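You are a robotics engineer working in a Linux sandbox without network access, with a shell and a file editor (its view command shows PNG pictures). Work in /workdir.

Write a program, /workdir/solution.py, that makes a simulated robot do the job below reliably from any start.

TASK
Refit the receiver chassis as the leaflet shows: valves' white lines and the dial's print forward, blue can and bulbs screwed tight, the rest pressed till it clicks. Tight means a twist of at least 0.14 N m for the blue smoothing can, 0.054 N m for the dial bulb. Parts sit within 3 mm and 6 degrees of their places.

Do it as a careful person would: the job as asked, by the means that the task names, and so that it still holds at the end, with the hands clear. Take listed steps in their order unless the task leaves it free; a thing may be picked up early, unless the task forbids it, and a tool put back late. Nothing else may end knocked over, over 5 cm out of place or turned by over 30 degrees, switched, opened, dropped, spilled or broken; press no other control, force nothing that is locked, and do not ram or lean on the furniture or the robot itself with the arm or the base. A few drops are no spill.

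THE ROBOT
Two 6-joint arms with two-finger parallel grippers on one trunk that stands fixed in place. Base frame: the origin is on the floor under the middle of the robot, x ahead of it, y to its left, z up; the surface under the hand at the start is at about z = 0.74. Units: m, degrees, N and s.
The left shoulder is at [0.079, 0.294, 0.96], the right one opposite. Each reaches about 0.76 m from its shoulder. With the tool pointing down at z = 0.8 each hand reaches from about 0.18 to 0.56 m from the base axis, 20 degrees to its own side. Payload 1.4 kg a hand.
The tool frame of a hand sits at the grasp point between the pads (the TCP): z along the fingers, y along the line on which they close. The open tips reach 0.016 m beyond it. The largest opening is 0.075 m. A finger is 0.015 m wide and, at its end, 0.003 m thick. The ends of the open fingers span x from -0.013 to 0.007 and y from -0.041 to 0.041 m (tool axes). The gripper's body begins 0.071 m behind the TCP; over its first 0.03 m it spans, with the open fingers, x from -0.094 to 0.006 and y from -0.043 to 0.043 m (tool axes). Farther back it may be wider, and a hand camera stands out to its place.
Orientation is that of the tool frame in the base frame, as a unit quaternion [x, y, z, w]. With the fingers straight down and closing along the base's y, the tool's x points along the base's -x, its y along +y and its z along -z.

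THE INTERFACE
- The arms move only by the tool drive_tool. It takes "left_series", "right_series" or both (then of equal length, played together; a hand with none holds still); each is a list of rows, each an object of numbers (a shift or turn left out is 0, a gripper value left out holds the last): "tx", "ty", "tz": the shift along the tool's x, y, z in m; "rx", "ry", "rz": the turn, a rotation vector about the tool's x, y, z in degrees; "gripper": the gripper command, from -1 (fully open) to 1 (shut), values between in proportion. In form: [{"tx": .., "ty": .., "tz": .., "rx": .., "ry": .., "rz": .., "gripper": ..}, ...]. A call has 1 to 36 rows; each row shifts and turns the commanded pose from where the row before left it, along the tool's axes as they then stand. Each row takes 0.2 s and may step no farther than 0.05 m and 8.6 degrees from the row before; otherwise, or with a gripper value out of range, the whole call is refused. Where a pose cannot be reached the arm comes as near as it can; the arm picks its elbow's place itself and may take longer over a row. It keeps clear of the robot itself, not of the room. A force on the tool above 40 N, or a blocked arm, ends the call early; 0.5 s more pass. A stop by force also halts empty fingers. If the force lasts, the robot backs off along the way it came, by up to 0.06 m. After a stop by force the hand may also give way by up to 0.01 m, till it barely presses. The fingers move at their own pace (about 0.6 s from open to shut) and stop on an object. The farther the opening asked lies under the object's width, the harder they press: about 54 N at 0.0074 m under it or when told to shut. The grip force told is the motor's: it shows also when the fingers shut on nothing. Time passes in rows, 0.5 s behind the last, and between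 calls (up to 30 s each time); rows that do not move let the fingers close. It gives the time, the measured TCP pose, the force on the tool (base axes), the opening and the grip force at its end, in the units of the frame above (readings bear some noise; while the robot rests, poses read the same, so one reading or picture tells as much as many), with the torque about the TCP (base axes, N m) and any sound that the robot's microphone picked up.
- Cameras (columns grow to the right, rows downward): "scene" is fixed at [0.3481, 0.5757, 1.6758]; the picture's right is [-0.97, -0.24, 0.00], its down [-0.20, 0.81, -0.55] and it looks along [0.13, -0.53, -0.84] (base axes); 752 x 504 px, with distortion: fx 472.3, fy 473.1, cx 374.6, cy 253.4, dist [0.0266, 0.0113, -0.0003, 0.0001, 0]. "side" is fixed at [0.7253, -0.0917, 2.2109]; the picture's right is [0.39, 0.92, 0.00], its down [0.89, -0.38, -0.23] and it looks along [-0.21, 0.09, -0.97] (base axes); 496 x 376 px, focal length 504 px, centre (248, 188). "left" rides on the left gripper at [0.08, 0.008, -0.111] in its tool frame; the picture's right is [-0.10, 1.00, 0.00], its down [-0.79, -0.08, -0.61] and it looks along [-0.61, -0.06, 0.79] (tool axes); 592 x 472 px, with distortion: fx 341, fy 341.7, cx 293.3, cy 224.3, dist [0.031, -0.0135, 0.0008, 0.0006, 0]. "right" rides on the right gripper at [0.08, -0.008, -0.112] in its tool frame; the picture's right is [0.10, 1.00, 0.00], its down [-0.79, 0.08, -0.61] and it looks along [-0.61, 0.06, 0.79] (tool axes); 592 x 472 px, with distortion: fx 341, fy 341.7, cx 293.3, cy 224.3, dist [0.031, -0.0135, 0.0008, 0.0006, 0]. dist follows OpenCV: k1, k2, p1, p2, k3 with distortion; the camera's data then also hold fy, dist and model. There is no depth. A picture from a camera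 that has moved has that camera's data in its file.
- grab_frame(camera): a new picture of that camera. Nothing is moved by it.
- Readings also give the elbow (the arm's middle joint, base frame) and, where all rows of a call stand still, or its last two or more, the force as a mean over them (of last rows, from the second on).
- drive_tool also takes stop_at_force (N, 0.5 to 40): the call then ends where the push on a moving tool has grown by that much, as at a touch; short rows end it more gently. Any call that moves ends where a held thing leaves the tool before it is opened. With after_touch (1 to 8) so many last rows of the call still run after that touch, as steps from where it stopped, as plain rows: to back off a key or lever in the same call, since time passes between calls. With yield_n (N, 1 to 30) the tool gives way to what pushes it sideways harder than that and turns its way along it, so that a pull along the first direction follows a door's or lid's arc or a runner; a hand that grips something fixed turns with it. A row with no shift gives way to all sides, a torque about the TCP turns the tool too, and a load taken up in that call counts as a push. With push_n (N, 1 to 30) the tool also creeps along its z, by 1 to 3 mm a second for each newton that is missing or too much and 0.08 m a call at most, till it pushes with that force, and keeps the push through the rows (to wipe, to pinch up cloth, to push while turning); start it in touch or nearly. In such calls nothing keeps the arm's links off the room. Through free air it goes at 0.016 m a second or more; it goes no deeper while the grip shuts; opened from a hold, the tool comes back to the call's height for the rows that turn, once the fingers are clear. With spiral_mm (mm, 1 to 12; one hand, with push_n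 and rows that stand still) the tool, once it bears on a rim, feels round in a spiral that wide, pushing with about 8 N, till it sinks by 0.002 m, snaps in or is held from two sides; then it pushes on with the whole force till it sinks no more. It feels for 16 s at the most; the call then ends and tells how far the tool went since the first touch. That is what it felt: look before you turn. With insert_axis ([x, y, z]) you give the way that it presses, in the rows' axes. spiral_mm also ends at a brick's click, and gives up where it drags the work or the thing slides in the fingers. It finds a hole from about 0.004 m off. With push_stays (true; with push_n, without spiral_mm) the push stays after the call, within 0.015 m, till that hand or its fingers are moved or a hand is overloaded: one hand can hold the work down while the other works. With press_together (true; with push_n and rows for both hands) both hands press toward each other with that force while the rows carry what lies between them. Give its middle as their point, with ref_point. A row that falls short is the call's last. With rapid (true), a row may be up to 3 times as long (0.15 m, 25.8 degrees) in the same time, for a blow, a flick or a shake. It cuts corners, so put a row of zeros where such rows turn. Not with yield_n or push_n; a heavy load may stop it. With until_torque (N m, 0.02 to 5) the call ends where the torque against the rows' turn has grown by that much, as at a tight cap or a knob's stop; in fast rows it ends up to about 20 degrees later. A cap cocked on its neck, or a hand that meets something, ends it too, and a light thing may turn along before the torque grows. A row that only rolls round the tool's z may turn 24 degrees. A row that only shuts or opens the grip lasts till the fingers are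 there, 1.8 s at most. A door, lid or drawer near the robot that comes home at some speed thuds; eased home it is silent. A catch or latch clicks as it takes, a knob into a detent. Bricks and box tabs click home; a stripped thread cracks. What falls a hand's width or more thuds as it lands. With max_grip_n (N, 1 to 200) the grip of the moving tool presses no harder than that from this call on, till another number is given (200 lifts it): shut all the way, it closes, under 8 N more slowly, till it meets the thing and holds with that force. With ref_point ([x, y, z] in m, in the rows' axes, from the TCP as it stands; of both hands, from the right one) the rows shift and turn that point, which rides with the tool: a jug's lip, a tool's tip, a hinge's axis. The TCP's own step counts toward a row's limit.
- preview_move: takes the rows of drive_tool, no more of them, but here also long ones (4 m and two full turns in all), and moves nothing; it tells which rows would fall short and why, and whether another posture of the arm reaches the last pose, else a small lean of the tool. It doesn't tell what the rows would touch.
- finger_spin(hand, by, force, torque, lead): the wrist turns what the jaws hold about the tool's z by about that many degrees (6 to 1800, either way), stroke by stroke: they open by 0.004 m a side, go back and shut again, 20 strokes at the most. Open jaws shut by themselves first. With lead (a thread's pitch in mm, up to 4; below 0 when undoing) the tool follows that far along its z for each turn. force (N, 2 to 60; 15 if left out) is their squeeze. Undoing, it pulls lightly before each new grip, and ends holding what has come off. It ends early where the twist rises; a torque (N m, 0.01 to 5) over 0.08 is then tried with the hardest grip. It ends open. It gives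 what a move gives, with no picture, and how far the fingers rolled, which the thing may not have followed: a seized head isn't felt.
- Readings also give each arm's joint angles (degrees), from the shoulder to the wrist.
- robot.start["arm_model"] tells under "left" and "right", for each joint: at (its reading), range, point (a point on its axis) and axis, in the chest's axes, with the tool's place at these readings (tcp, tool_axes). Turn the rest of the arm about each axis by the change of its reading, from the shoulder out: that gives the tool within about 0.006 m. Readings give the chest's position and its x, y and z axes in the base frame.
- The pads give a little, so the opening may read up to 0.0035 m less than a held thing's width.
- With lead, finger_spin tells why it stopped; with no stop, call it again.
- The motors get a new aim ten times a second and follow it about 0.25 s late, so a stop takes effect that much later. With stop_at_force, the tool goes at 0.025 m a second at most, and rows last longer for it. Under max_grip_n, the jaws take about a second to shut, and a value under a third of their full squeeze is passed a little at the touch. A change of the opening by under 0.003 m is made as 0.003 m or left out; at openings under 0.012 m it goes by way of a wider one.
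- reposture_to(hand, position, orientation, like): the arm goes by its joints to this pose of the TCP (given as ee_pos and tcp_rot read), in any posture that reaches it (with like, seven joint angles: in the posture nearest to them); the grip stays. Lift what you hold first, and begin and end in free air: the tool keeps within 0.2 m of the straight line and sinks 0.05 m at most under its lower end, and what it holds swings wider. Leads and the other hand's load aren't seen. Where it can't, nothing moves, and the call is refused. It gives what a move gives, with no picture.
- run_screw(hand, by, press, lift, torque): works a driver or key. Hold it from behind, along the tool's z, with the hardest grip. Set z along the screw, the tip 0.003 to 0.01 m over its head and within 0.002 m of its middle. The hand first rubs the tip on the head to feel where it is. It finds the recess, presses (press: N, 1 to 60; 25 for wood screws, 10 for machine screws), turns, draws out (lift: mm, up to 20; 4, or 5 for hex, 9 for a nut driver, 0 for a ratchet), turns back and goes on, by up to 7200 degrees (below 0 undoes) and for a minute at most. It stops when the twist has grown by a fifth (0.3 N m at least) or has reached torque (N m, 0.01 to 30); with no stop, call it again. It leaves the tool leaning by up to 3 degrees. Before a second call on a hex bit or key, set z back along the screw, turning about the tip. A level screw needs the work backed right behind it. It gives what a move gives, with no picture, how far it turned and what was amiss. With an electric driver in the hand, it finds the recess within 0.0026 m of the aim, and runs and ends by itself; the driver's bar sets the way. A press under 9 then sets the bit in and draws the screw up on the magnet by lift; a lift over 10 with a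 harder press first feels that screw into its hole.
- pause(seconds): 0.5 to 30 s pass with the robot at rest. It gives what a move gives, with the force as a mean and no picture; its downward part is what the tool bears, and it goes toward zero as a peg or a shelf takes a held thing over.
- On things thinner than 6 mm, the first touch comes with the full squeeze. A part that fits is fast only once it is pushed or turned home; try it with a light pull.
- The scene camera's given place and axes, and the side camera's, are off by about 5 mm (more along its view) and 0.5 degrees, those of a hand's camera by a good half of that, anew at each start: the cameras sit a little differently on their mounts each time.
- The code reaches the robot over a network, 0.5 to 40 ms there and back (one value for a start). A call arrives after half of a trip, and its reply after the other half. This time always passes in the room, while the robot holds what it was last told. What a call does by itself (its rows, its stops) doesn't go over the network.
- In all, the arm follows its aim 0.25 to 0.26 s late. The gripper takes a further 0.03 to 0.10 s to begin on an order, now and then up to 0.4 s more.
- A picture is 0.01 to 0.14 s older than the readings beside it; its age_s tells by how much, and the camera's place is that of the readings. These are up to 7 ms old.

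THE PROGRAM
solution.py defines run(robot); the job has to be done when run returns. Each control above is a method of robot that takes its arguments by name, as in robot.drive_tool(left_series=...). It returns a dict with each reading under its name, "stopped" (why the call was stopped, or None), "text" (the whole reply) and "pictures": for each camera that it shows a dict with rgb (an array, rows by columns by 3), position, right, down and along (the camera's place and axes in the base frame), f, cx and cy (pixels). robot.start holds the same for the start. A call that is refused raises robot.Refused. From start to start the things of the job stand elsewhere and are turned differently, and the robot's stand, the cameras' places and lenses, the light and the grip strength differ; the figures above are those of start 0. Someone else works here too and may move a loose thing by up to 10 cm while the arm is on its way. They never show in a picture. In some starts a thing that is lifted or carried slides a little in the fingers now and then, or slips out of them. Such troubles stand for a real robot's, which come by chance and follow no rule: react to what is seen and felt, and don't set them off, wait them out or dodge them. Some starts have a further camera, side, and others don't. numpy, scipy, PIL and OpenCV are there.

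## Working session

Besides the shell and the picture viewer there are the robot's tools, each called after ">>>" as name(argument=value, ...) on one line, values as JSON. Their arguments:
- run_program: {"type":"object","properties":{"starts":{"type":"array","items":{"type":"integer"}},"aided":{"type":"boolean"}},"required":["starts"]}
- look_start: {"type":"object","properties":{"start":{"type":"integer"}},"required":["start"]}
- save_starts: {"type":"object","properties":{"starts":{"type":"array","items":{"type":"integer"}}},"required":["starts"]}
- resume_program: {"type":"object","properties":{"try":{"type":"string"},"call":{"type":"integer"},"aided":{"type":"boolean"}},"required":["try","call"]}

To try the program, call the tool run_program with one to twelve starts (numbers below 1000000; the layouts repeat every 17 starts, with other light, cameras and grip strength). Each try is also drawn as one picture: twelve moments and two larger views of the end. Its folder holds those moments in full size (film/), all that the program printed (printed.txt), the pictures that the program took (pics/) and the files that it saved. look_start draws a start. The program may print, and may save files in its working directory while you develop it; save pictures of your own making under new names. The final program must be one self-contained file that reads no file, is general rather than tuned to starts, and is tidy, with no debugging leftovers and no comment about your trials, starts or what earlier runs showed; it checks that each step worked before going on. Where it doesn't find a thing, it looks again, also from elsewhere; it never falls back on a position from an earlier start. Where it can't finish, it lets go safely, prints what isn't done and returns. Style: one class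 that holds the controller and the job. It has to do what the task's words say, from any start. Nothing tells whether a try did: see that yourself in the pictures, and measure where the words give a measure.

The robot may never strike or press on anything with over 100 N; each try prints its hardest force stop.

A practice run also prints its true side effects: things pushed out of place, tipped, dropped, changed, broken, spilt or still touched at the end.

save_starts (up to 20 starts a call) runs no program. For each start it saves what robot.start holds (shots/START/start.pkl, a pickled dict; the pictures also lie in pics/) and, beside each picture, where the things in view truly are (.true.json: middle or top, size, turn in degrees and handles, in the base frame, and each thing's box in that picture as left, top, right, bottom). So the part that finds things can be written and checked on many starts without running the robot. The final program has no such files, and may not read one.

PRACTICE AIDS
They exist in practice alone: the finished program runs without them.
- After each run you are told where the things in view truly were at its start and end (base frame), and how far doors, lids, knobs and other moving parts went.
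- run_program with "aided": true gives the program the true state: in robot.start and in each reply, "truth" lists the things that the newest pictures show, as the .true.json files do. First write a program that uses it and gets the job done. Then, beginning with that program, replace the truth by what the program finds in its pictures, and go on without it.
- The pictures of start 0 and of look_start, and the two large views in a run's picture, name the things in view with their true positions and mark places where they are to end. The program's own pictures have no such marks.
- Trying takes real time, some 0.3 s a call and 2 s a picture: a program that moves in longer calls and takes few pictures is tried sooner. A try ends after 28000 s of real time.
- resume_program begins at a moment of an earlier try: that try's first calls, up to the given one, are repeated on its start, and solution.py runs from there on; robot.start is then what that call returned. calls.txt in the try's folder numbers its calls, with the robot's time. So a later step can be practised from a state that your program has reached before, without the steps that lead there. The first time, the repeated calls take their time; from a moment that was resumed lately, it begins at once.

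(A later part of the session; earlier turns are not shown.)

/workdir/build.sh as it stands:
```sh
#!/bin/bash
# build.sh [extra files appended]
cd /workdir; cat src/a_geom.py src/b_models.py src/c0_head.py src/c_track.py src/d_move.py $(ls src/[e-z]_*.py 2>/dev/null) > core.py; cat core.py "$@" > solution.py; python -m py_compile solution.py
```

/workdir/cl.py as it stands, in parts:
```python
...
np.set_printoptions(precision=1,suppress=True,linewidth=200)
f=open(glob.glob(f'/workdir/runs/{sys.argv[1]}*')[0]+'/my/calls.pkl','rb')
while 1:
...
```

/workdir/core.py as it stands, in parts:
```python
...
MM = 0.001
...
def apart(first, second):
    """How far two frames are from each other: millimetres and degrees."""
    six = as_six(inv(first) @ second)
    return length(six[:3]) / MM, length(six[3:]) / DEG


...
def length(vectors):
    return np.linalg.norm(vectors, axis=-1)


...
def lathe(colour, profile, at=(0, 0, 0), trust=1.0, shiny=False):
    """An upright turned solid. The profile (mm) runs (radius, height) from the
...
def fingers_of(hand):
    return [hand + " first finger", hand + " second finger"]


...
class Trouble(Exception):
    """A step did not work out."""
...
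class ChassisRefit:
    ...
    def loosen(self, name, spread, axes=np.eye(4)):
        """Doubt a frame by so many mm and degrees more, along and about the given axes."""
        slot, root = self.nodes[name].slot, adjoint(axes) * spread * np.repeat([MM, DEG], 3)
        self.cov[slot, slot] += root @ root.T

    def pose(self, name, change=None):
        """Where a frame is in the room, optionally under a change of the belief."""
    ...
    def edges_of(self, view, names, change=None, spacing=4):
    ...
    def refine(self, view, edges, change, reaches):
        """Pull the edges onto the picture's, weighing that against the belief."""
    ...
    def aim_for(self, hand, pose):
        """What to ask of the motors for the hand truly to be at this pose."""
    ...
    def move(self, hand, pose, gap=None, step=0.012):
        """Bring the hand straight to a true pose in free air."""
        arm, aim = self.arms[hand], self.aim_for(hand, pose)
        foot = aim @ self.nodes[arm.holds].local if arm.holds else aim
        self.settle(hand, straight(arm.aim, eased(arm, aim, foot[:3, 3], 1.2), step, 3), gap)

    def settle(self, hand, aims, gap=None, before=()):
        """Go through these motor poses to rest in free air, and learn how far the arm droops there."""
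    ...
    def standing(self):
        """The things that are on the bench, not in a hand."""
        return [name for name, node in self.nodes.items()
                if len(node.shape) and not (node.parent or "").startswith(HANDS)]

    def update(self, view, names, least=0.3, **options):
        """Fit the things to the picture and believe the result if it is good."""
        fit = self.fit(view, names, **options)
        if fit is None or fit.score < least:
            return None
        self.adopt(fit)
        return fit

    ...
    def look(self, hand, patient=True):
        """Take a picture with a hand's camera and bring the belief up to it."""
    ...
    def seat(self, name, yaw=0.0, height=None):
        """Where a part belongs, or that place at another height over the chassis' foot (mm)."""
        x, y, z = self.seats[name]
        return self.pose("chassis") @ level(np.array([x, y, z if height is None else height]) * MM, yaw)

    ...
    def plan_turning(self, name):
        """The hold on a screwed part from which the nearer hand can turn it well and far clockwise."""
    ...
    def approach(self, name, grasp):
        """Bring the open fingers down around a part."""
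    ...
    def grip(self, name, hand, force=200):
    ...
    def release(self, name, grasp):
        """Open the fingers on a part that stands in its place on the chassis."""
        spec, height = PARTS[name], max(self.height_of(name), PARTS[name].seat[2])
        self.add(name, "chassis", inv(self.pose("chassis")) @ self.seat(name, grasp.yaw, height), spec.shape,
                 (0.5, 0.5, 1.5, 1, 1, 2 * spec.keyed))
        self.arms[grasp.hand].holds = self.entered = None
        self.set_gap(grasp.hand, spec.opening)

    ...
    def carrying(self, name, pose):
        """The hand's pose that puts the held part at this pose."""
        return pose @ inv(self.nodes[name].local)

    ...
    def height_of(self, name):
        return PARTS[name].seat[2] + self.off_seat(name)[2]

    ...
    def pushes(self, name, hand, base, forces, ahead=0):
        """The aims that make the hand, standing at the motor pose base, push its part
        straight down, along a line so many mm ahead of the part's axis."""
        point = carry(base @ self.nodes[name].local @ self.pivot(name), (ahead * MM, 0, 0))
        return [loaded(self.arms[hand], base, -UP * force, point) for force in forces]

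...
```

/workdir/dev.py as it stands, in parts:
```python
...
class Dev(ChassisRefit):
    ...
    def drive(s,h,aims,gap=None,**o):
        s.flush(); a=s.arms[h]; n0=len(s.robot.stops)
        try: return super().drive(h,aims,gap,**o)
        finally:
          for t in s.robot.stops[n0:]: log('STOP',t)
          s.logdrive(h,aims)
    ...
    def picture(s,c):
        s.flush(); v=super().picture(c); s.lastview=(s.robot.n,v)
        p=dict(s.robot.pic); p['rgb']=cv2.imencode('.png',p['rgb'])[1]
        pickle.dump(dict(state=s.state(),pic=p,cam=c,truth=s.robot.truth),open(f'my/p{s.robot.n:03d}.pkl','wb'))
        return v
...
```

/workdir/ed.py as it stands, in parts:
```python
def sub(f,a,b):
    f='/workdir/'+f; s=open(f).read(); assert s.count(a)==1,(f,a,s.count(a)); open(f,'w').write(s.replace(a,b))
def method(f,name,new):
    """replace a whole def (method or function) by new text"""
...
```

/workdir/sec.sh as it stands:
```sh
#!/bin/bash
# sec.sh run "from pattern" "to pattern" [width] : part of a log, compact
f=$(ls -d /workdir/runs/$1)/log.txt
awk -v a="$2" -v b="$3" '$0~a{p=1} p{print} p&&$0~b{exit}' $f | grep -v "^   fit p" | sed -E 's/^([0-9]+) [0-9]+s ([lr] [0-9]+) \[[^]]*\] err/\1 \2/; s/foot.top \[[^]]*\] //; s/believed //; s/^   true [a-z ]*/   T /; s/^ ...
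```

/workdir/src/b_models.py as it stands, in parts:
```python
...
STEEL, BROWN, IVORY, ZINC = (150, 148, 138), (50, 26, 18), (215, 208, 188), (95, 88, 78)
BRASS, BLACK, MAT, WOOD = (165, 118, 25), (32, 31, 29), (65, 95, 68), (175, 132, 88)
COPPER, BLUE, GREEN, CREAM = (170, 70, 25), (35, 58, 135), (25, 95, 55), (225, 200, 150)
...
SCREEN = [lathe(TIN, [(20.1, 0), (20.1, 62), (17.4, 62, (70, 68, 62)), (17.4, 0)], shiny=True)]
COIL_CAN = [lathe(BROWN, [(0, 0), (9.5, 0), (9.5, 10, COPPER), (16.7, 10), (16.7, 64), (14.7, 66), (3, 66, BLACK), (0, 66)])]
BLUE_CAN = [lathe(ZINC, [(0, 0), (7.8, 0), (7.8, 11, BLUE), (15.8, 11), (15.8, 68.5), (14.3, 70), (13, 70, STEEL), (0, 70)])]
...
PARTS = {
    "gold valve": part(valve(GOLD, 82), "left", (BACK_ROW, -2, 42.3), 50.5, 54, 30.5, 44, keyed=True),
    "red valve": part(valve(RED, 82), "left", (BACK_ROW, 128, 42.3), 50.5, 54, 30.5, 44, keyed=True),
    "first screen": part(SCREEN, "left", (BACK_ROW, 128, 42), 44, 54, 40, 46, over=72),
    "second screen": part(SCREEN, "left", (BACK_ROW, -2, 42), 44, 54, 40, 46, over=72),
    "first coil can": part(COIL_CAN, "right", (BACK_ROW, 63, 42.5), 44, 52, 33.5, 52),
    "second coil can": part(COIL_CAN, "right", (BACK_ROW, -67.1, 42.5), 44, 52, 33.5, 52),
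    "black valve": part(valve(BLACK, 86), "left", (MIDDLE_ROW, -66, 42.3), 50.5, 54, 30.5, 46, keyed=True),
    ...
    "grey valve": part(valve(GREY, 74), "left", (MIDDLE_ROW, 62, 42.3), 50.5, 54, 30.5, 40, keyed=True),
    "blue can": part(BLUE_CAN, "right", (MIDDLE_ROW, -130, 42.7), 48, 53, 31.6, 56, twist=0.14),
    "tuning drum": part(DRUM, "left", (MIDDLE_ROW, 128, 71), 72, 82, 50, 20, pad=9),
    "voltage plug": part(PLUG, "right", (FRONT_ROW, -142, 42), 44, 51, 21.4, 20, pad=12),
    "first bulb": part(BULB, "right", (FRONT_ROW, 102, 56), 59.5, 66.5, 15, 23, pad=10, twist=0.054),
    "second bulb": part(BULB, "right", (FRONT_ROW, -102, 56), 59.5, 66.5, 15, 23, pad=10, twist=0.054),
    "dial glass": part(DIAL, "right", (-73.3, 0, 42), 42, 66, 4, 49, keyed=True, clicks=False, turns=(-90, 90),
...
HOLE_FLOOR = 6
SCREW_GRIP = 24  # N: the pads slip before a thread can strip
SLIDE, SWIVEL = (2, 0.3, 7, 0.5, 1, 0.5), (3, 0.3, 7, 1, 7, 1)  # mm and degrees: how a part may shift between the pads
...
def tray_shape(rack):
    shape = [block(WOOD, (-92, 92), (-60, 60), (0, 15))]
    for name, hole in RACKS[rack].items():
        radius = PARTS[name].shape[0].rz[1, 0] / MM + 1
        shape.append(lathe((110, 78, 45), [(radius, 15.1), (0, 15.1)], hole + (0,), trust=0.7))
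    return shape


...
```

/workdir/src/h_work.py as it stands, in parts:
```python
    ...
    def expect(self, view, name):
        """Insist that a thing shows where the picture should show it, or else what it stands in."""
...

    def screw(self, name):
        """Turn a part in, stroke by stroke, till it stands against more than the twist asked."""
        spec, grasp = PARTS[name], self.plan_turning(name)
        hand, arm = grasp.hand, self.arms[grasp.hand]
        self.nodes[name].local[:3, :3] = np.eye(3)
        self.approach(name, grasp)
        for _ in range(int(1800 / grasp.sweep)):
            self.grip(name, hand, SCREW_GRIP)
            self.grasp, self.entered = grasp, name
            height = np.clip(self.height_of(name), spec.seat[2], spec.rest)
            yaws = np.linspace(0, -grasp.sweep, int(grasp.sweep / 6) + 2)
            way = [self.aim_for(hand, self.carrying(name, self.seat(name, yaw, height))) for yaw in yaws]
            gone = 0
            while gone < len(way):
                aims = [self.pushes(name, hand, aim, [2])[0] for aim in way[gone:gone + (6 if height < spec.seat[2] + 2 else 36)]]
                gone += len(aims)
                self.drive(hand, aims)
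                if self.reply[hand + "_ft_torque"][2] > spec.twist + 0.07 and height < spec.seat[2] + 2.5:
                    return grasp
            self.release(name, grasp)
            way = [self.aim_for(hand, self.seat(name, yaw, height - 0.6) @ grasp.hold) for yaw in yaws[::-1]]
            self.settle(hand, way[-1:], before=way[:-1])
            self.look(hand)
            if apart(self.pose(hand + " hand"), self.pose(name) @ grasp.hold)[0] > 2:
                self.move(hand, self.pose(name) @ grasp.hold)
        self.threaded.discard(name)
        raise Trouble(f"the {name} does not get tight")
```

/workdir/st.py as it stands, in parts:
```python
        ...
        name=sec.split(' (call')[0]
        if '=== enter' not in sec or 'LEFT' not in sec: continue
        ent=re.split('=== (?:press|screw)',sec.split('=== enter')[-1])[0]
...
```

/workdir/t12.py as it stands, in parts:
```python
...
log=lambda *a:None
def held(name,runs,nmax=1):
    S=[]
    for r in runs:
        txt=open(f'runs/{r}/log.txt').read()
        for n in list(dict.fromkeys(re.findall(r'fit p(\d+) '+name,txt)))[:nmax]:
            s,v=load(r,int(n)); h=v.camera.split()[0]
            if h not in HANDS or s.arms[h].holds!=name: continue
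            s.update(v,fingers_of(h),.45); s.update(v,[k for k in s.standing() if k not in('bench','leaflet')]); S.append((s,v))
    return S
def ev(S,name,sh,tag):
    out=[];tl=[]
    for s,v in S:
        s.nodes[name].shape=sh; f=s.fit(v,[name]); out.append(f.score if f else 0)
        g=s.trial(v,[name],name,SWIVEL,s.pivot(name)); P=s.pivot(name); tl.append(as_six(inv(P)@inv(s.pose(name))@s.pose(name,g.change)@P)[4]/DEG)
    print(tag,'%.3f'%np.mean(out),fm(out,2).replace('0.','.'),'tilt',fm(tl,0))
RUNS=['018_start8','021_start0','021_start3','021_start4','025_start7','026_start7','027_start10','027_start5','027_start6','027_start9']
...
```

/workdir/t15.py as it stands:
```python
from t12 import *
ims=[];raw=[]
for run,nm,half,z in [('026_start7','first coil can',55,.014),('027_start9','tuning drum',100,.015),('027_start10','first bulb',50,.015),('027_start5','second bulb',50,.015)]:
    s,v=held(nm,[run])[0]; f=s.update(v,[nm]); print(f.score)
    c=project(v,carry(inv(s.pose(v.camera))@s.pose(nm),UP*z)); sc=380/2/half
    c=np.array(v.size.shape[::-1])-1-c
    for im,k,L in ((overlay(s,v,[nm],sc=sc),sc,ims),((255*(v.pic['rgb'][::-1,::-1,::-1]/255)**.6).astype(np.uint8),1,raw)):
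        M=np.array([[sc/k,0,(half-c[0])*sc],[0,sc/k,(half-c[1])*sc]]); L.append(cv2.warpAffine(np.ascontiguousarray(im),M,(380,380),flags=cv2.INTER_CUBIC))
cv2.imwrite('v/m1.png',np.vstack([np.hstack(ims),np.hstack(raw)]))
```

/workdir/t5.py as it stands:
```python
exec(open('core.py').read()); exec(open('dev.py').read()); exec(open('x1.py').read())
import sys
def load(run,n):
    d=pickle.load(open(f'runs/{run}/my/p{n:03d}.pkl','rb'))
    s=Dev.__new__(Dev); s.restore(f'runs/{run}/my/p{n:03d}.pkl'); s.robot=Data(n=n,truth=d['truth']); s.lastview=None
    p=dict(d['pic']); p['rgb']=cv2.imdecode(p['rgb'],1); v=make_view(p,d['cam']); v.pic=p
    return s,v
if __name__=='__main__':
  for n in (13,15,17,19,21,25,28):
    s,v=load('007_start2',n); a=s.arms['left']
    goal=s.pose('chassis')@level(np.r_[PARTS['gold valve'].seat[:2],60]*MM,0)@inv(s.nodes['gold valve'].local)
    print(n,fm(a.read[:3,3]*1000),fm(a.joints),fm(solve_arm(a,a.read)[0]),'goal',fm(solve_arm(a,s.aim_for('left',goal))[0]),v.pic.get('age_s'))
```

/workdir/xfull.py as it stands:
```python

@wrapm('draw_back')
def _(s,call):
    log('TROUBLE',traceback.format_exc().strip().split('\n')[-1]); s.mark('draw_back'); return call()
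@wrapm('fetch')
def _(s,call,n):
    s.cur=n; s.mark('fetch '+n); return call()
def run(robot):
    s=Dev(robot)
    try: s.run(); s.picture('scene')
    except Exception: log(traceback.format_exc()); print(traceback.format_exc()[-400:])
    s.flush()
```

View /workdir/v/m1.png

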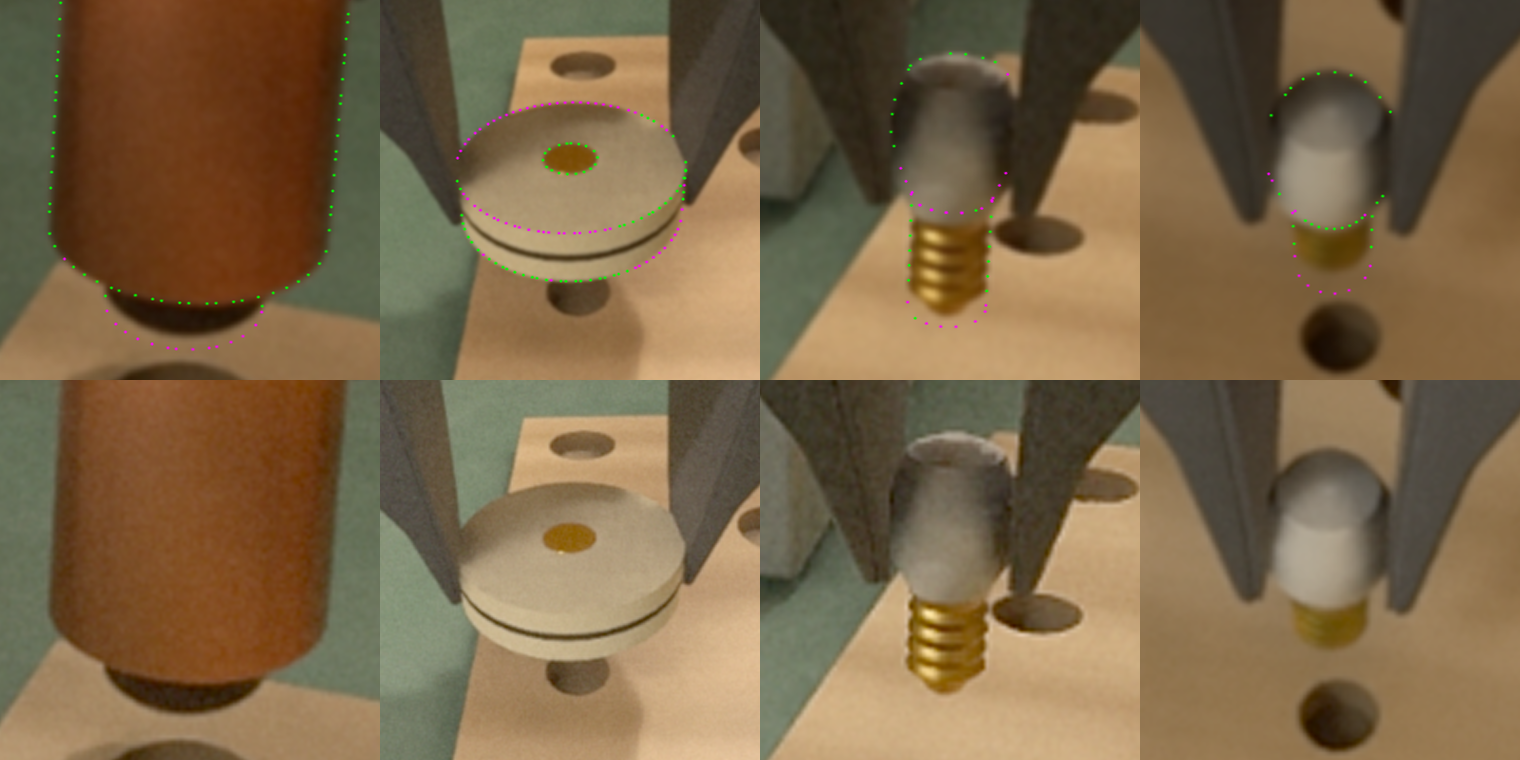

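```bash
cd /workdir && cat > t17.py <<'E'
from t12 import *
def stand(name,runs):
    S=[]
    for r in runs:
        txt=open(f'runs/{r}/log.txt').read().split('=== enter '+name)[0]
        for n in re.findall(r'p(\d+)[lr] '+name,txt)[-1:]:
            s,v=load(r,int(n)); h=v.camera.split()[0]
            s.update(v,fingers_of(h),.45); s.update(v,[k for k in s.standing() if k not in('bench','leaflet',name)]); s.loosen(name,(.6,.6,0,0,0,0)); S.append((s,v))
    return S
def total(S,sh):
    out=[]
    for n,s,v in S:
        s.nodes[n].shape=sh; e=s.edges_of(v,[n],None,1.5)
        if e: out.append(s.refine(v,e,np.zeros(len(s.cov)),(5,3,2.5)).score)
    return np.mean(out)
def opt(names,make,p):
    S=[(n,*sv) for n in names for sv in held(n,RUNS)+stand(n,RUNS[5:])]
    print(names[0],len(S),'old %.3f'%total(S,PARTS[names[0]].shape)); p=np.array(p,float); best=total(S,make(*p))
    for step in (1,.5,.5,.25):
        for k in range(len(p)):
            for sg in (1,-1):
                q=p.copy(); q[k]+=sg*step
                while q[k]>.1 and (t:=total(S,make(*q)))>best+.001: best,p=t,q.copy(); q[k]+=sg*step
    print('  new %.3f'%best,p)
    for n in names: ev(held(n,RUNS[5:],2),n,make(*p),n)
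k=sys.argv[1]
if k=='a':
  opt(['first coil can','second coil can'],lambda r0,c,z0,r,cr,cz,rb,lo:[lathe(BROWN,[(0,0),(r0-c,0),(r0,c),(r0,z0,COPPER),(r-lo,z0),(r,z0+lo),(r,66-cz),(r-cr,66),(rb,66,BLACK),(0,66)])],[9.5,2,10,16.7,2,2,3,.3])
  opt(['blue can'],lambda r0,c,z0,r,cr,rb,lo:[lathe(ZINC,[(0,0),(r0-c,0),(r0,c),(r0,z0,BLUE),(r-lo,z0),(r,z0+lo),(r,70-cr),(r-cr,70),(rb,70,STEEL),(0,70)])],[7.8,2,11,15.8,1.5,13,.3])
else:
  opt(['first bulb','second bulb'],lambda r0,zc,zg,r1,r2,z2,r3,z3,r4:[lathe(BRASS,[(0,0),(1.5,0),(r0,zc),(r0,zg),(0,zg)]),lathe((195,190,175),[(r1,zg),(r2,z2),(r3,z3),(r4,31),(0,31)],shiny=True)],[4.6,3,13,4.6,7.3,20,7.3,25,5.5])
  opt(['tuning drum'],lambda r,z0,g0,g1,z1,rb:[lathe(BRASS,[(0,0),(6,0),(6,z0,CREAM),(r,z0),(r,g0,BLACK),(r,g1,CREAM),(r,z1),(rb,z1,BRASS),(0,z1)])],[25,11.7,17,18.6,24,6])
E
(python t17.py a > /tmp/a.txt 2>&1 & python t17.py b > /tmp/b.txt 2>&1; wait); cat /tmp/a.txt /tmp/b.txt
```

```text
Still running in the background as job /tmp/bash_jobs.1000/123f5f390fda (pid 6722).
```

```bash
cat /tmp/a.txt /tmp/b.txt
```

```text
first coil can 29 old 0.471
  new 0.533 [10.    2.    9.   16.7   1.75  3.    3.    0.3 ]
first coil can 0.564 [.57 .40 .64 .50 .69 .60 .58 .53 .57 .55] tilt [-1 1 0 1 -1 -2 -1 4 0 -0]
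second coil can 0.536 [.53 .57 .53 .68 .57 .67 .52 .67 .32 .31] tilt [-0 -0 1 -1 -0 -0 0 -1 6 -2]
blue can 15 old 0.551
  new 0.679 [ 8.8  2.   9.5 15.8  3.  13.   0.3]
blue can 0.623 [.66 .54 .71 .54 .73 .57 .70 .56 .71 .50] tilt [-0 -1 -1 -2 -0 -1 0 -1 0 -2]
first bulb 19 old 0.515
  new 0.673 [ 4.6   3.25 14.    5.1   7.8  19.    7.3  26.75  4.5 ]
first bulb 0.593 [.73 .59 .68 .38 .69 .49 .68 .52] tilt [-1 0 -1 -5 -1 -8 -2 -1]
second bulb 0.577 [.70 .34 .72 .64 .73 .38 .70 .40] tilt [0 -11 0 -0 0 -16 11 -14]
tuning drum 15 old 0.443
  new 0.561 [25.   11.7  16.75 18.85 23.75  5.75]
tuning drum 0.482 [.56 .32 .54 .63 .57 .27 .53 .23 .58 .60] tilt [0 7 -1 -1 -0 5 -0 2 -1 -0]
```

```bash
cd /workdir && python - <<'E'
import re
s=open('src/b_models.py').read()
a=s.index('COIL_CAN ='); b=s.index('PLUG =')
s=s[:a]+'''COIL_CAN = [lathe(BROWN, [(0, 0), (7.7, 0), (9.7, 2), (9.7, 9, COPPER), (16.7, 9.2), (16.7, 63), (15, 66),
                          (3, 66, BLACK), (0, 66)])]
BLUE_CAN = [lathe(ZINC, [(0, 0), (6.5, 0), (8.5, 2), (8.5, 9.5, BLUE), (15.8, 9.7), (15.8, 67), (13, 70, STEEL), (0, 70)])]
DRUM = [lathe(BRASS, [(0, 0), (5.5, 0), (6, 0.5), (6, 11.7, CREAM), (25, 11.7), (25, 16.8, BLACK), (25, 18.8, CREAM),
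                      (25, 23.8), (5.8, 23.8, BRASS), (0, 23.8)])]
'''+s[b:]
a=s.index('BULB ='); b=s.index('DIAL =')
s=s[:a]+'''BULB = [lathe(BRASS, [(0, 0), (1.5, 0), (4.6, 3.2), (4.6, 14), (0, 14)]),
        lathe((195, 190, 175), [(5.1, 14), (7.7, 19), (7.3, 26.7), (4.5, 31), (0, 31)], shiny=True)]
'''+s[b:]
s=s.replace("shape[0].rz[1, 0] / MM + 1","shape[0].rz[2, 0] / MM + 1")
open('src/b_models.py','w').write(s)
E
./build.sh dev.py x1.py xfull.py; for r in 026_start7 027_start5 027_start6 027_start10; do for p in "tuning" "second bulb"; do ./sec.sh $r "fetch $p" "=== (press|screw)" 110 | grep -E "PLAN| T " | head -4; done; done; sed -i "s/^for run,nm,half,z in .*/for run,nm,half,z in [('027_start9','second coil can',110,.04),('026_start7','tuning drum',100,.015),('026_start7','second bulb',50,.015),('027_start6','second bulb',50,.015)]:/; s/held(nm,\[run\])\[0\]/held(nm,[run],2)[1]/" t15.py; python t15.py
```

```text
PLAN tuning drum left lean 5 turn -120.0 yaw -120 skew 0 sweep 0 ease .53
 T [476 274 787] yaw -4 tilt 0 | [467.6 271.9 787.1] yaw -4 tilt 7.5 
 T [527 119 854] yaw 240 tilt 7 | [517.0 117.1 852.7] yaw -120 tilt 6.0 
 T [530 120 840] yaw 240 tilt 1 | [519.9 118.0 841.8] yaw -120 tilt .6 
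PLAN second bulb right lean 0 turn 30.0 yaw 30 skew 0 sweep 0 ease 1.00
 T [473 -295 790] yaw .0 tilt 0 | [460.2 -297.1 791.0] yaw .0 tilt 2.3 
 T [464 -110 842] yaw 30 tilt 2 | [452.1 -112.1 842.6] yaw 29 tilt .6 
 T [466 -111 827] yaw 30 tilt 2 | [453.0 -113.2 826.9] yaw 29 tilt .7 
PLAN tuning drum left lean 5 turn -120.0 yaw -120 skew 0 sweep 0 ease .52
 T [450 295 784] yaw -4 tilt 0 | [442.0 295.1 782.9] yaw -3 tilt 4.3 
 T [528 122 859] yaw 240 tilt 4 | [519.7 122.6 858.4] yaw -120 tilt 3.4 
 T [525 124 835] yaw 241 tilt 1 | [516.2 125.1 834.8] yaw -119 tilt .8 
PLAN second bulb right lean 0 turn 30.0 yaw 22 skew 0 sweep 0 ease 1.00
 T [456 -285 790] yaw -4 tilt 0 | [446.9 -284.3 790.8] yaw -4 tilt 1.8 
 T [464 -107 842] yaw 23 tilt 2 | [454.0 -106.6 842.3] yaw 22 tilt 1.0 
 T [464 -105 827] yaw 23 tilt 3 | [454.3 -104.7 827.6] yaw 22 tilt .4 
PLAN tuning drum left lean 15 turn -7.5 yaw -7 skew 0 sweep 0 ease .45
 T [436 293 785] yaw -3 tilt 0 | [432.2 289.4 782.3] yaw -3 tilt 2.6 
 T [555 120 860] yaw -11 tilt 2 | [550.6 117.0 858.6] yaw -11 tilt 5.8 
 T [552 119 837] yaw -12 tilt 3 | [547.6 116.1 835.8] yaw -11 tilt 2.9 
PLAN second bulb right lean 0 turn 30.0 yaw 22 skew 0 sweep 0 ease 1.00
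 T [466 -293 789] yaw -5 tilt 2 | [459.0 -295.5 789.5] yaw -4 tilt 2.4 
 T [479 -107 844] yaw 19 tilt 2 | [472.4 -109.3 844.1] yaw 18 tilt .6 
 T [478 -108 825] yaw 19 tilt 3 | [471.4 -110.3 825.6] yaw 18 tilt .9 
PLAN tuning drum left lean 25 turn -37.5 yaw -30 skew 0 sweep 0 ease .31
 T [480 292 785] yaw 5 tilt 0 | [479.1 289.5 783.7] yaw 5 tilt .4 
 T [591 131 855] yaw -23 tilt 0 | [588.3 128.1 854.7] yaw -23 tilt .2 
 T [594 129 840] yaw -23 tilt 0 | [591.9 126.1 839.7] yaw -23 tilt .1 
PLAN second bulb right lean 20 turn 15.0 yaw 15 skew 0 sweep 0 ease 1.00
 T [462 -286 791] yaw 1 tilt 1 | [456.0 -288.3 791.0] yaw .4 tilt 1.0 
 T [562 -105 847] yaw 22 tilt 1 | [557.5 -107.6 846.9] yaw 21 tilt .1 
 T [560 -106 824] yaw 22 tilt 1 | [555.3 -108.5 824.5] yaw 21 tilt .6 
0.30340038891259263
0.3231507832569767Traceback (most recent call last):
  File "/workdir/t15.py", line 4, in <module>
    s,v=held(nm,[run],2)[1]; f=s.update(v,[nm]); print(f.score)
                                                       ^^^^^^^
AttributeError: 'NoneType' object has no attribute 'score'
```

View /workdir/v/m1.png

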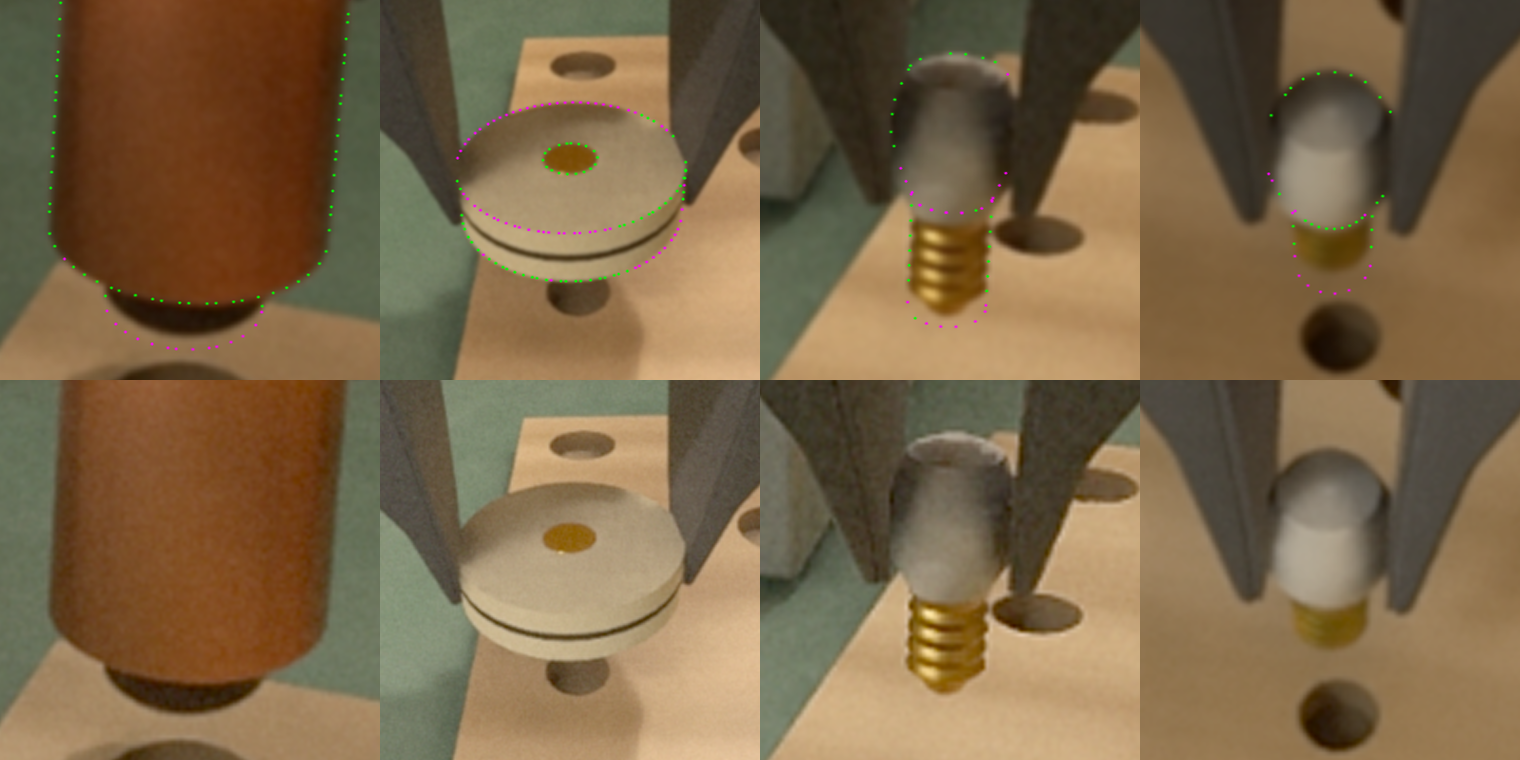

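```bash
cd /workdir && cat > tq.py <<'E'
# tq.py run : twist readings while screwing, with true yaw
import re,sys,glob
for d in sorted(glob.glob(f'/workdir/runs/{sys.argv[1]}*')):
    txt=open(d+'/log.txt').read()
    for m in re.finditer(r'true [a-z ]*\[[^\n]*?yaw (-?\d+)[^\n]*\n=== screw (\w+ \w+)(.*?)LEFT[^\n]*\n[^\n]*\n([^\n]*)',txt,re.S):
        tq=[l.split(']')[3].split()[-1] for l in m[3].split('\n') if re.match(r'\d+ \d+s [lr] (?!1 )',l) and float(l.split('gap')[1].split()[1])>10]
        y=re.search(r'foot/top \[(\S+),.*?yaw (-?\d+)',m[4])
        print(d.split('_')[-1],m[2],re.search(r'sweep (\d+)',m[3])[1],'yaw',m[1],'->',y and (y[2],y[1]),' '.join(t.replace('0.','.') for t in tq[-12:]))
E
python tq.py 027; python tq.py 026
```

```text
start10 blue can 60 yaw 14 -> ('23', '0.783') .08 .05 .06 .06 .11 .02 .10 .05 .10 .09 .07 .26
start10 first bulb 135 yaw 26 -> ('29', '0.796') .01 .05 .03 .00 .09 .05 .05 .06 .06 .05 .08 .15
start10 second bulb 120 yaw 22 -> ('22', '0.796') .02 .03 .06 .01 .07 .06 .05 .04 .03 .06 .09 .23
start5 blue can 112 yaw 7 -> ('17', '0.783') .07 .08 .07 .07 .07 .10 .02 .04 .09 .01 .07 .25
start5 first bulb 180 yaw 29 -> ('30', '0.796') .05 .06 .05 .04 .08 .04 .02 .02 .09 .07 .12 .22
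start5 second bulb 172 yaw 22 -> ('32', '0.796') .05 .03 .04 .05 .07 .03 .06 .06 .00 -.02 .05 .17
start6 blue can 105 yaw 5 -> ('10', '0.783') .06 .07 .04 .05 .01 -.01 .09 .06 .03 .09 .03 .26
start6 first bulb 180 yaw 26 -> ('32', '0.796') .07 .07 .03 .02 .01 .05 .00 .03 .05 .09 .03 .14
start6 second bulb 180 yaw 17 -> ('18', '0.796') .03 .02 .04 .06 .02 .02 .06 .03 .05 .03 .08 .21
start9 blue can 82 yaw 16 -> ('16', '0.783') .08 .08 .04 .12 .06 .09 .08 .03 .08 .07 .21 .38
start7 blue can 112 yaw 15 -> ('19', '0.783') .08 .08 .05 .06 .06 .05 .05 -.02 .12 .07 .05 .23
start7 first bulb 180 yaw 35 -> ('36', '0.796') .07 .02 .04 .04 .04 .05 .06 .07 .01 .08 .12 .18
start7 second bulb 172 yaw 31 -> ('36', '0.796') .05 .07 .03 .07 .06 .03 .09 .06 .05 .05 .03 .14
```

```bash
cd /workdir && grep "=== screw" runs/027_start5/log.txt; cat > x2.py <<'E'
def run(robot):
    n=int(open('/workdir/arg.txt').read()); s=Dev(robot,'027_start5',n); name=s.cur
    spec,grasp=PARTS[name],s.plan_turning(name); hand=grasp.hand; arm=s.arms[hand]
    s.approach(name,grasp); left=(720 if 'bulb' in name else 1080)-45
    k='bulb' if 'bulb' in name else 'blue'
    def ty():
        s.picture(hand); t=min([t for t in s.robot.truth if k in t['name']],key=lambda t:length(t['centre'][:2]-s.pose(name)[:2,3])); return t['yaw']+90
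    def stroke(sweep,force,fine):
        s.grip(name,hand,force); h=np.clip(s.height_of(name),spec.seat[2],spec.rest)
        yaws=np.linspace(0,-sweep,int(sweep/(fine or 6))+1); way=[s.aim_for(hand,s.carrying(name,s.seat(name,y,h))) for y in yaws]
        aims=[s.pushes(name,hand,a,[2])[0] for a in way]
        if not fine: s.drive(hand,aims)
        else:
            out=[]
            for a in aims:
                s.drive(hand,[a]*4); out.append('%.0f:%.2f'%(ty(),s.reply[hand+'_ft_torque'][2])+(s.reply.get('heard') or ''))
            print(force,s.reply[hand+'_gripper_force'],*out)
        s.release(name,grasp); way=[s.aim_for(hand,s.seat(name,y,h-.6)@grasp.hold) for y in yaws[::-1]]; s.settle(hand,way[-1:],before=way[:-1]); s.look(hand); s.move(hand,s.pose(name)@grasp.hold)
    print('entry',ty())
    while left>0: w=min(left,grasp.sweep); stroke(w,24,0); left-=w
    stroke(81,24,3); stroke(24,24,4); stroke(24,36,4); stroke(24,200,4)
    print(s.reply['text'])
E
./build.sh dev.py x1.py x2.py; grep "=== screw second" runs/027_start5/log.txt | grep -oE "[0-9]+" > arg.txt; cat arg.txt
```

```text
=== screw blue can (call 245)
=== screw first bulb (call 370)
=== screw second bulb (call 443)
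443
```

>>> resume_program(try="027_start5", call=443, aided=true)

```text
start 5: the program ran to its end; ended at 1236 s after 147 calls; force stops 0; side effects: none; picture: runs/028_start5/film.png
truly, at the start (base frame, m): receiver chassis middle [0.525, -0.005, 0.784], turned -90.0 degrees; black dial glass middle [0.596, -0.381, 0.774], turned -158.0 degrees; red valve middle [0.512, 0.223, 0.787], turned -69.0 degrees; gold valve middle [0.448, 0.227, 0.787], turned -129.0 degrees; grey valve middle [0.517, 0.288, 0.783], turned -84.0 degrees; glass valve middle [0.58, 0.284, 0.792], turned -109.0 degrees; black valve middle [0.576, 0.218, 0.789], turned -54.0 degrees; cream tuning drum middle [0.453, 0.293, 0.758], turned -94.0 degrees; copper coil can middle [0.59, -0.232, 0.779], turned -95.0 degrees; silver valve screen middle [0.487, 0.378, 0.771], turned -105.0 degrees; copper coil can middle [0.584, -0.297, 0.779], turned -95.0 degrees; silver valve screen middle [0.616, 0.411, 0.771], turned -118.0 degrees; blue smoothing can middle [0.52, -0.292, 0.781], turned -95.0 degrees; green voltage plug middle [0.526, -0.226, 0.758], turned -95.0 degrees; dial bulb middle [0.462, -0.221, 0.761], turned -95.0 degrees; dial bulb middle [0.457, -0.287, 0.761], turned -95.0 degrees
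truly, at the end (base frame, m): receiver chassis middle [0.525, -0.005, 0.784], turned -90.0 degrees; black dial glass middle [0.596, -0.381, 0.774], turned -158.0 degrees; red valve middle [0.593, 0.123, 0.823], turned -90.0 degrees; gold valve middle [0.593, -0.007, 0.823], turned -90.0 degrees; grey valve middle [0.525, 0.057, 0.819], turned -90.0 degrees; glass valve middle [0.525, -0.007, 0.828], turned -89.0 degrees; black valve middle [0.526, -0.071, 0.825], turned -88.0 degrees; cream tuning drum middle [0.525, 0.123, 0.823], turned 150.0 degrees; copper coil can middle [0.593, 0.058, 0.816], turned -98.0 degrees; silver valve screen middle [0.593, 0.123, 0.813], turned -128.0 degrees; copper coil can middle [0.594, -0.072, 0.816], turned -74.0 degrees; silver valve screen middle [0.593, -0.007, 0.813], turned -163.0 degrees; blue smoothing can middle [0.526, -0.135, 0.818], turned -73.0 degrees; green voltage plug middle [0.464, -0.147, 0.796], turned -97.0 degrees; dial bulb middle [0.463, 0.097, 0.812], turned -60.0 degrees; dial bulb middle [0.464, -0.107, 0.812], turned -67.0 degrees
entry 22.0
24 22.7 45:0.00 43:0.03 40:0.04 38:0.06 35:0.06 33:0.06 30:0.09 27:0.11 25:0.10 22:0.13 22:0.16 22:0.11 22:0.14 22:0.19 23:0.08 23:0.12 22:0.22 22:0.18 22:0.13 22:0.26 22:0.13 23:0.14 23:0.08 23:0.12 23:0.06 22:0.13 22:0.17 22:0.17
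24 22.0 23:0.00 22:0.17 22:0.13 23:0.08 22:0.11 22:0.14 22:0.18
36 30.0 23:0.01 22:0.23 22:0.26 22:0.16 23:0.11 22:0.21 22:0.19
200 54.7 23:-0.01 22:0.28 20:0.62 20:0.55 21:0.35 21:0.36 21:0.45
time: 1236.0
left_ee_pos: [0.2731, 0.3057, 0.9848]
left_tcp_rot: [-0.012, 0.987, -0.018, 0.16]
left_contact_force: [-0.7, -0.5, -0.4]
left_ft_torque: [0.02, -0.02, -0.01]
left_finger_gap: 0.0291
left_gripper_force: 0.0
left_joint angles: [-3.5, -20.4, 0.0, 119.8, 62.3, 87.1, -1.6]
left_elbow: [-0.0122, 0.2962, 1.207]
right_ee_pos: [0.4629, -0.1055, 0.8283]
right_tcp_rot: [0.82, -0.566, -0.054, -0.063]
right_contact_force: [-2.5, -1.7, 0.1]
right_ft_torque: [0.07, -0.05, -0.01]
right_finger_gap: 0.0294
right_gripper_force: 0.0
right_joint angles: [28.0, 42.6, 0.0, 79.8, 54.0, 81.2, -82.4]
right_elbow: [0.2351, -0.2071, 1.1539]
right joints allow a turn about the tool's z of: [210.0, -30.0]
chest position: [0.0, 0.0002, 0.9602]
chest axes: [[1.0, 0.0, 0.0], [0.0, 1.0, 0.0], [0.0, 0.0, 1.0]]
```

```bash
cd /workdir && echo 245 > arg.txt
```

```text
(no output)
```

>>> resume_program(try="027_start5", call=245, aided=true)

```text
start 5: the program ran to its end; ended at 860 s after 185 calls; force stops 0; side effects: none; picture: runs/029_start5/film.png
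truly, at the start (base frame, m): receiver chassis middle [0.525, -0.005, 0.784], turned -90.0 degrees; black dial glass middle [0.596, -0.381, 0.774], turned -158.0 degrees; red valve middle [0.512, 0.223, 0.787], turned -69.0 degrees; gold valve middle [0.448, 0.227, 0.787], turned -129.0 degrees; grey valve middle [0.517, 0.288, 0.783], turned -84.0 degrees; glass valve middle [0.58, 0.284, 0.792], turned -109.0 degrees; black valve middle [0.576, 0.218, 0.789], turned -54.0 degrees; cream tuning drum middle [0.453, 0.293, 0.758], turned -94.0 degrees; copper coil can middle [0.59, -0.232, 0.779], turned -95.0 degrees; silver valve screen middle [0.487, 0.378, 0.771], turned -105.0 degrees; copper coil can middle [0.584, -0.297, 0.779], turned -95.0 degrees; silver valve screen middle [0.616, 0.411, 0.771], turned -118.0 degrees; blue smoothing can middle [0.52, -0.292, 0.781], turned -95.0 degrees; green voltage plug middle [0.526, -0.226, 0.758], turned -95.0 degrees; dial bulb middle [0.462, -0.221, 0.761], turned -95.0 degrees; dial bulb middle [0.457, -0.287, 0.761], turned -95.0 degrees
truly, at the end (base frame, m): receiver chassis middle [0.525, -0.005, 0.784], turned -90.0 degrees; black dial glass middle [0.596, -0.381, 0.774], turned -158.0 degrees; red valve middle [0.593, 0.123, 0.823], turned -90.0 degrees; gold valve middle [0.593, -0.007, 0.823], turned -90.0 degrees; grey valve middle [0.525, 0.057, 0.819], turned -90.0 degrees; glass valve middle [0.525, -0.007, 0.828], turned -89.0 degrees; black valve middle [0.526, -0.071, 0.825], turned -88.0 degrees; cream tuning drum middle [0.452, 0.293, 0.758], turned -94.0 degrees; copper coil can middle [0.593, 0.058, 0.816], turned -98.0 degrees; silver valve screen middle [0.593, 0.123, 0.813], turned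 -128.0 degrees; copper coil can middle [0.594, -0.072, 0.816], turned -74.0 degrees; silver valve screen middle [0.593, -0.007, 0.813], turned -163.0 degrees; blue smoothing can middle [0.526, -0.135, 0.818], turned -83.0 degrees; green voltage plug middle [0.525, -0.226, 0.758], turned -95.0 degrees; dial bulb middle [0.461, -0.221, 0.761], turned -95.0 degrees; coil stand middle [0.522, -0.259, 0.747], turned -95.0 degrees
entry 7.0
24 22.5 51:0.05 48:0.02 45:0.05 42:0.03 39:0.04 37:0.03 33:0.04 31:0.06 28:0.05 25:0.14 24:0.13 22:0.14 19:0.16 16:0.16 14:0.22 12:0.24 9:0.20 7:0.29 7:0.33 7:0.37 7:0.32 7:0.24 7:0.16 7:0.15 7:0.25 7:0.32 7:0.42 7:0.35
24 21.9 7:0.01 7:0.13 7:0.29 7:0.34 7:0.40 7:0.18 7:0.17
36 34.1 7:0.00 7:0.30 7:0.41 7:0.54 7:0.45 7:0.40 7:0.25
200 54.4 7:-0.11 7:0.38 7:0.46 7:0.82 7:0.74 7:0.36 7:0.36
time: 859.7
left_ee_pos: [0.2722, 0.3062, 0.9845]
left_tcp_rot: [-0.009, 0.987, -0.02, 0.16]
left_contact_force: [0.1, 0.2, 0.0]
left_ft_torque: [0.01, 0.01, -0.01]
left_finger_gap: 0.0447
left_gripper_force: 0.1
left_joint angles: [-3.8, -20.7, 0.0, 120.0, 62.3, 86.8, -2.1]
left_elbow: [-0.0132, 0.2952, 1.207]
right_ee_pos: [0.5267, -0.1341, 0.8444]
right_tcp_rot: [0.808, -0.553, -0.162, -0.125]
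right_contact_force: [0.9, 0.9, 0.5]
right_ft_torque: [0.0, 0.03, -0.01]
right_finger_gap: 0.0455
right_gripper_force: 0.1
right_joint angles: [16.5, 57.1, 0.0, 50.1, 73.4, 66.3, -94.8]
right_elbow: [0.2922, -0.2309, 1.1031]
right joints allow a turn about the tool's z of: [40.0, -20.0]
chest position: [0.0, 0.0002, 0.9602]
chest axes: [[1.0, 0.0, 0.0], [0.0, 1.0, 0.0], [0.0, 0.0, 1.0]]
```

```bash
cd /workdir && python - <<'E'
from ed import *
sub('src/b_models.py',"SCREW_GRIP = 24 ","SCREW_GRIP = 42 ")
method('src/h_work.py','screw','''
    def screw(self, name):
        """Turn a part in, stroke by stroke, till the twist has grown by well over what counts as tight."""
        spec, grasp = PARTS[name], self.plan_turning(name)
        hand, twists = grasp.hand, [0.05]
        self.nodes[name].local[:3, :3] = np.eye(3)
        self.approach(name, grasp)
        for turned in np.arange(0, 1800, grasp.sweep):
            self.grip(name, hand, SCREW_GRIP)
            self.grasp, self.entered = grasp, name
            height = np.clip(self.height_of(name), spec.seat[2], spec.rest)
            down = height < spec.seat[2] + 2 or turned > 900
            yaws = np.linspace(0, -grasp.sweep, int(grasp.sweep / 6) + 2)
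            way = [self.pushes(name, hand, self.aim_for(hand, self.carrying(name, self.seat(name, yaw, height))), [2])[0]
                   for yaw in yaws]
            for piece in np.array_split(way, len(way) // 6 if down else 1):
                self.drive(hand, [*piece, piece[-1], piece[-1]])
                twists.append(self.reply[hand + "_ft_torque"][2])
                if down and twists[-1] - min(np.median(twists), 0.12) > 1.7 * spec.twist + 0.05:
                    return grasp
            self.release(name, grasp)
            way = [self.aim_for(hand, self.seat(name, yaw, height - 0.6) @ grasp.hold) for yaw in yaws[::-1]]
            self.settle(hand, way[-1:], before=way[:-1])
            self.expect(self.look(hand), name)
            if apart(self.pose(hand + " hand"), self.pose(name) @ grasp.hold)[0] > 2:
                self.move(hand, self.pose(name) @ grasp.hold)
        self.threaded.discard(name)
        raise Trouble(f"the {name} does not get tight")
''')
E
./build.sh dev.py x1.py xfull.py
```

```text
(no output)
```

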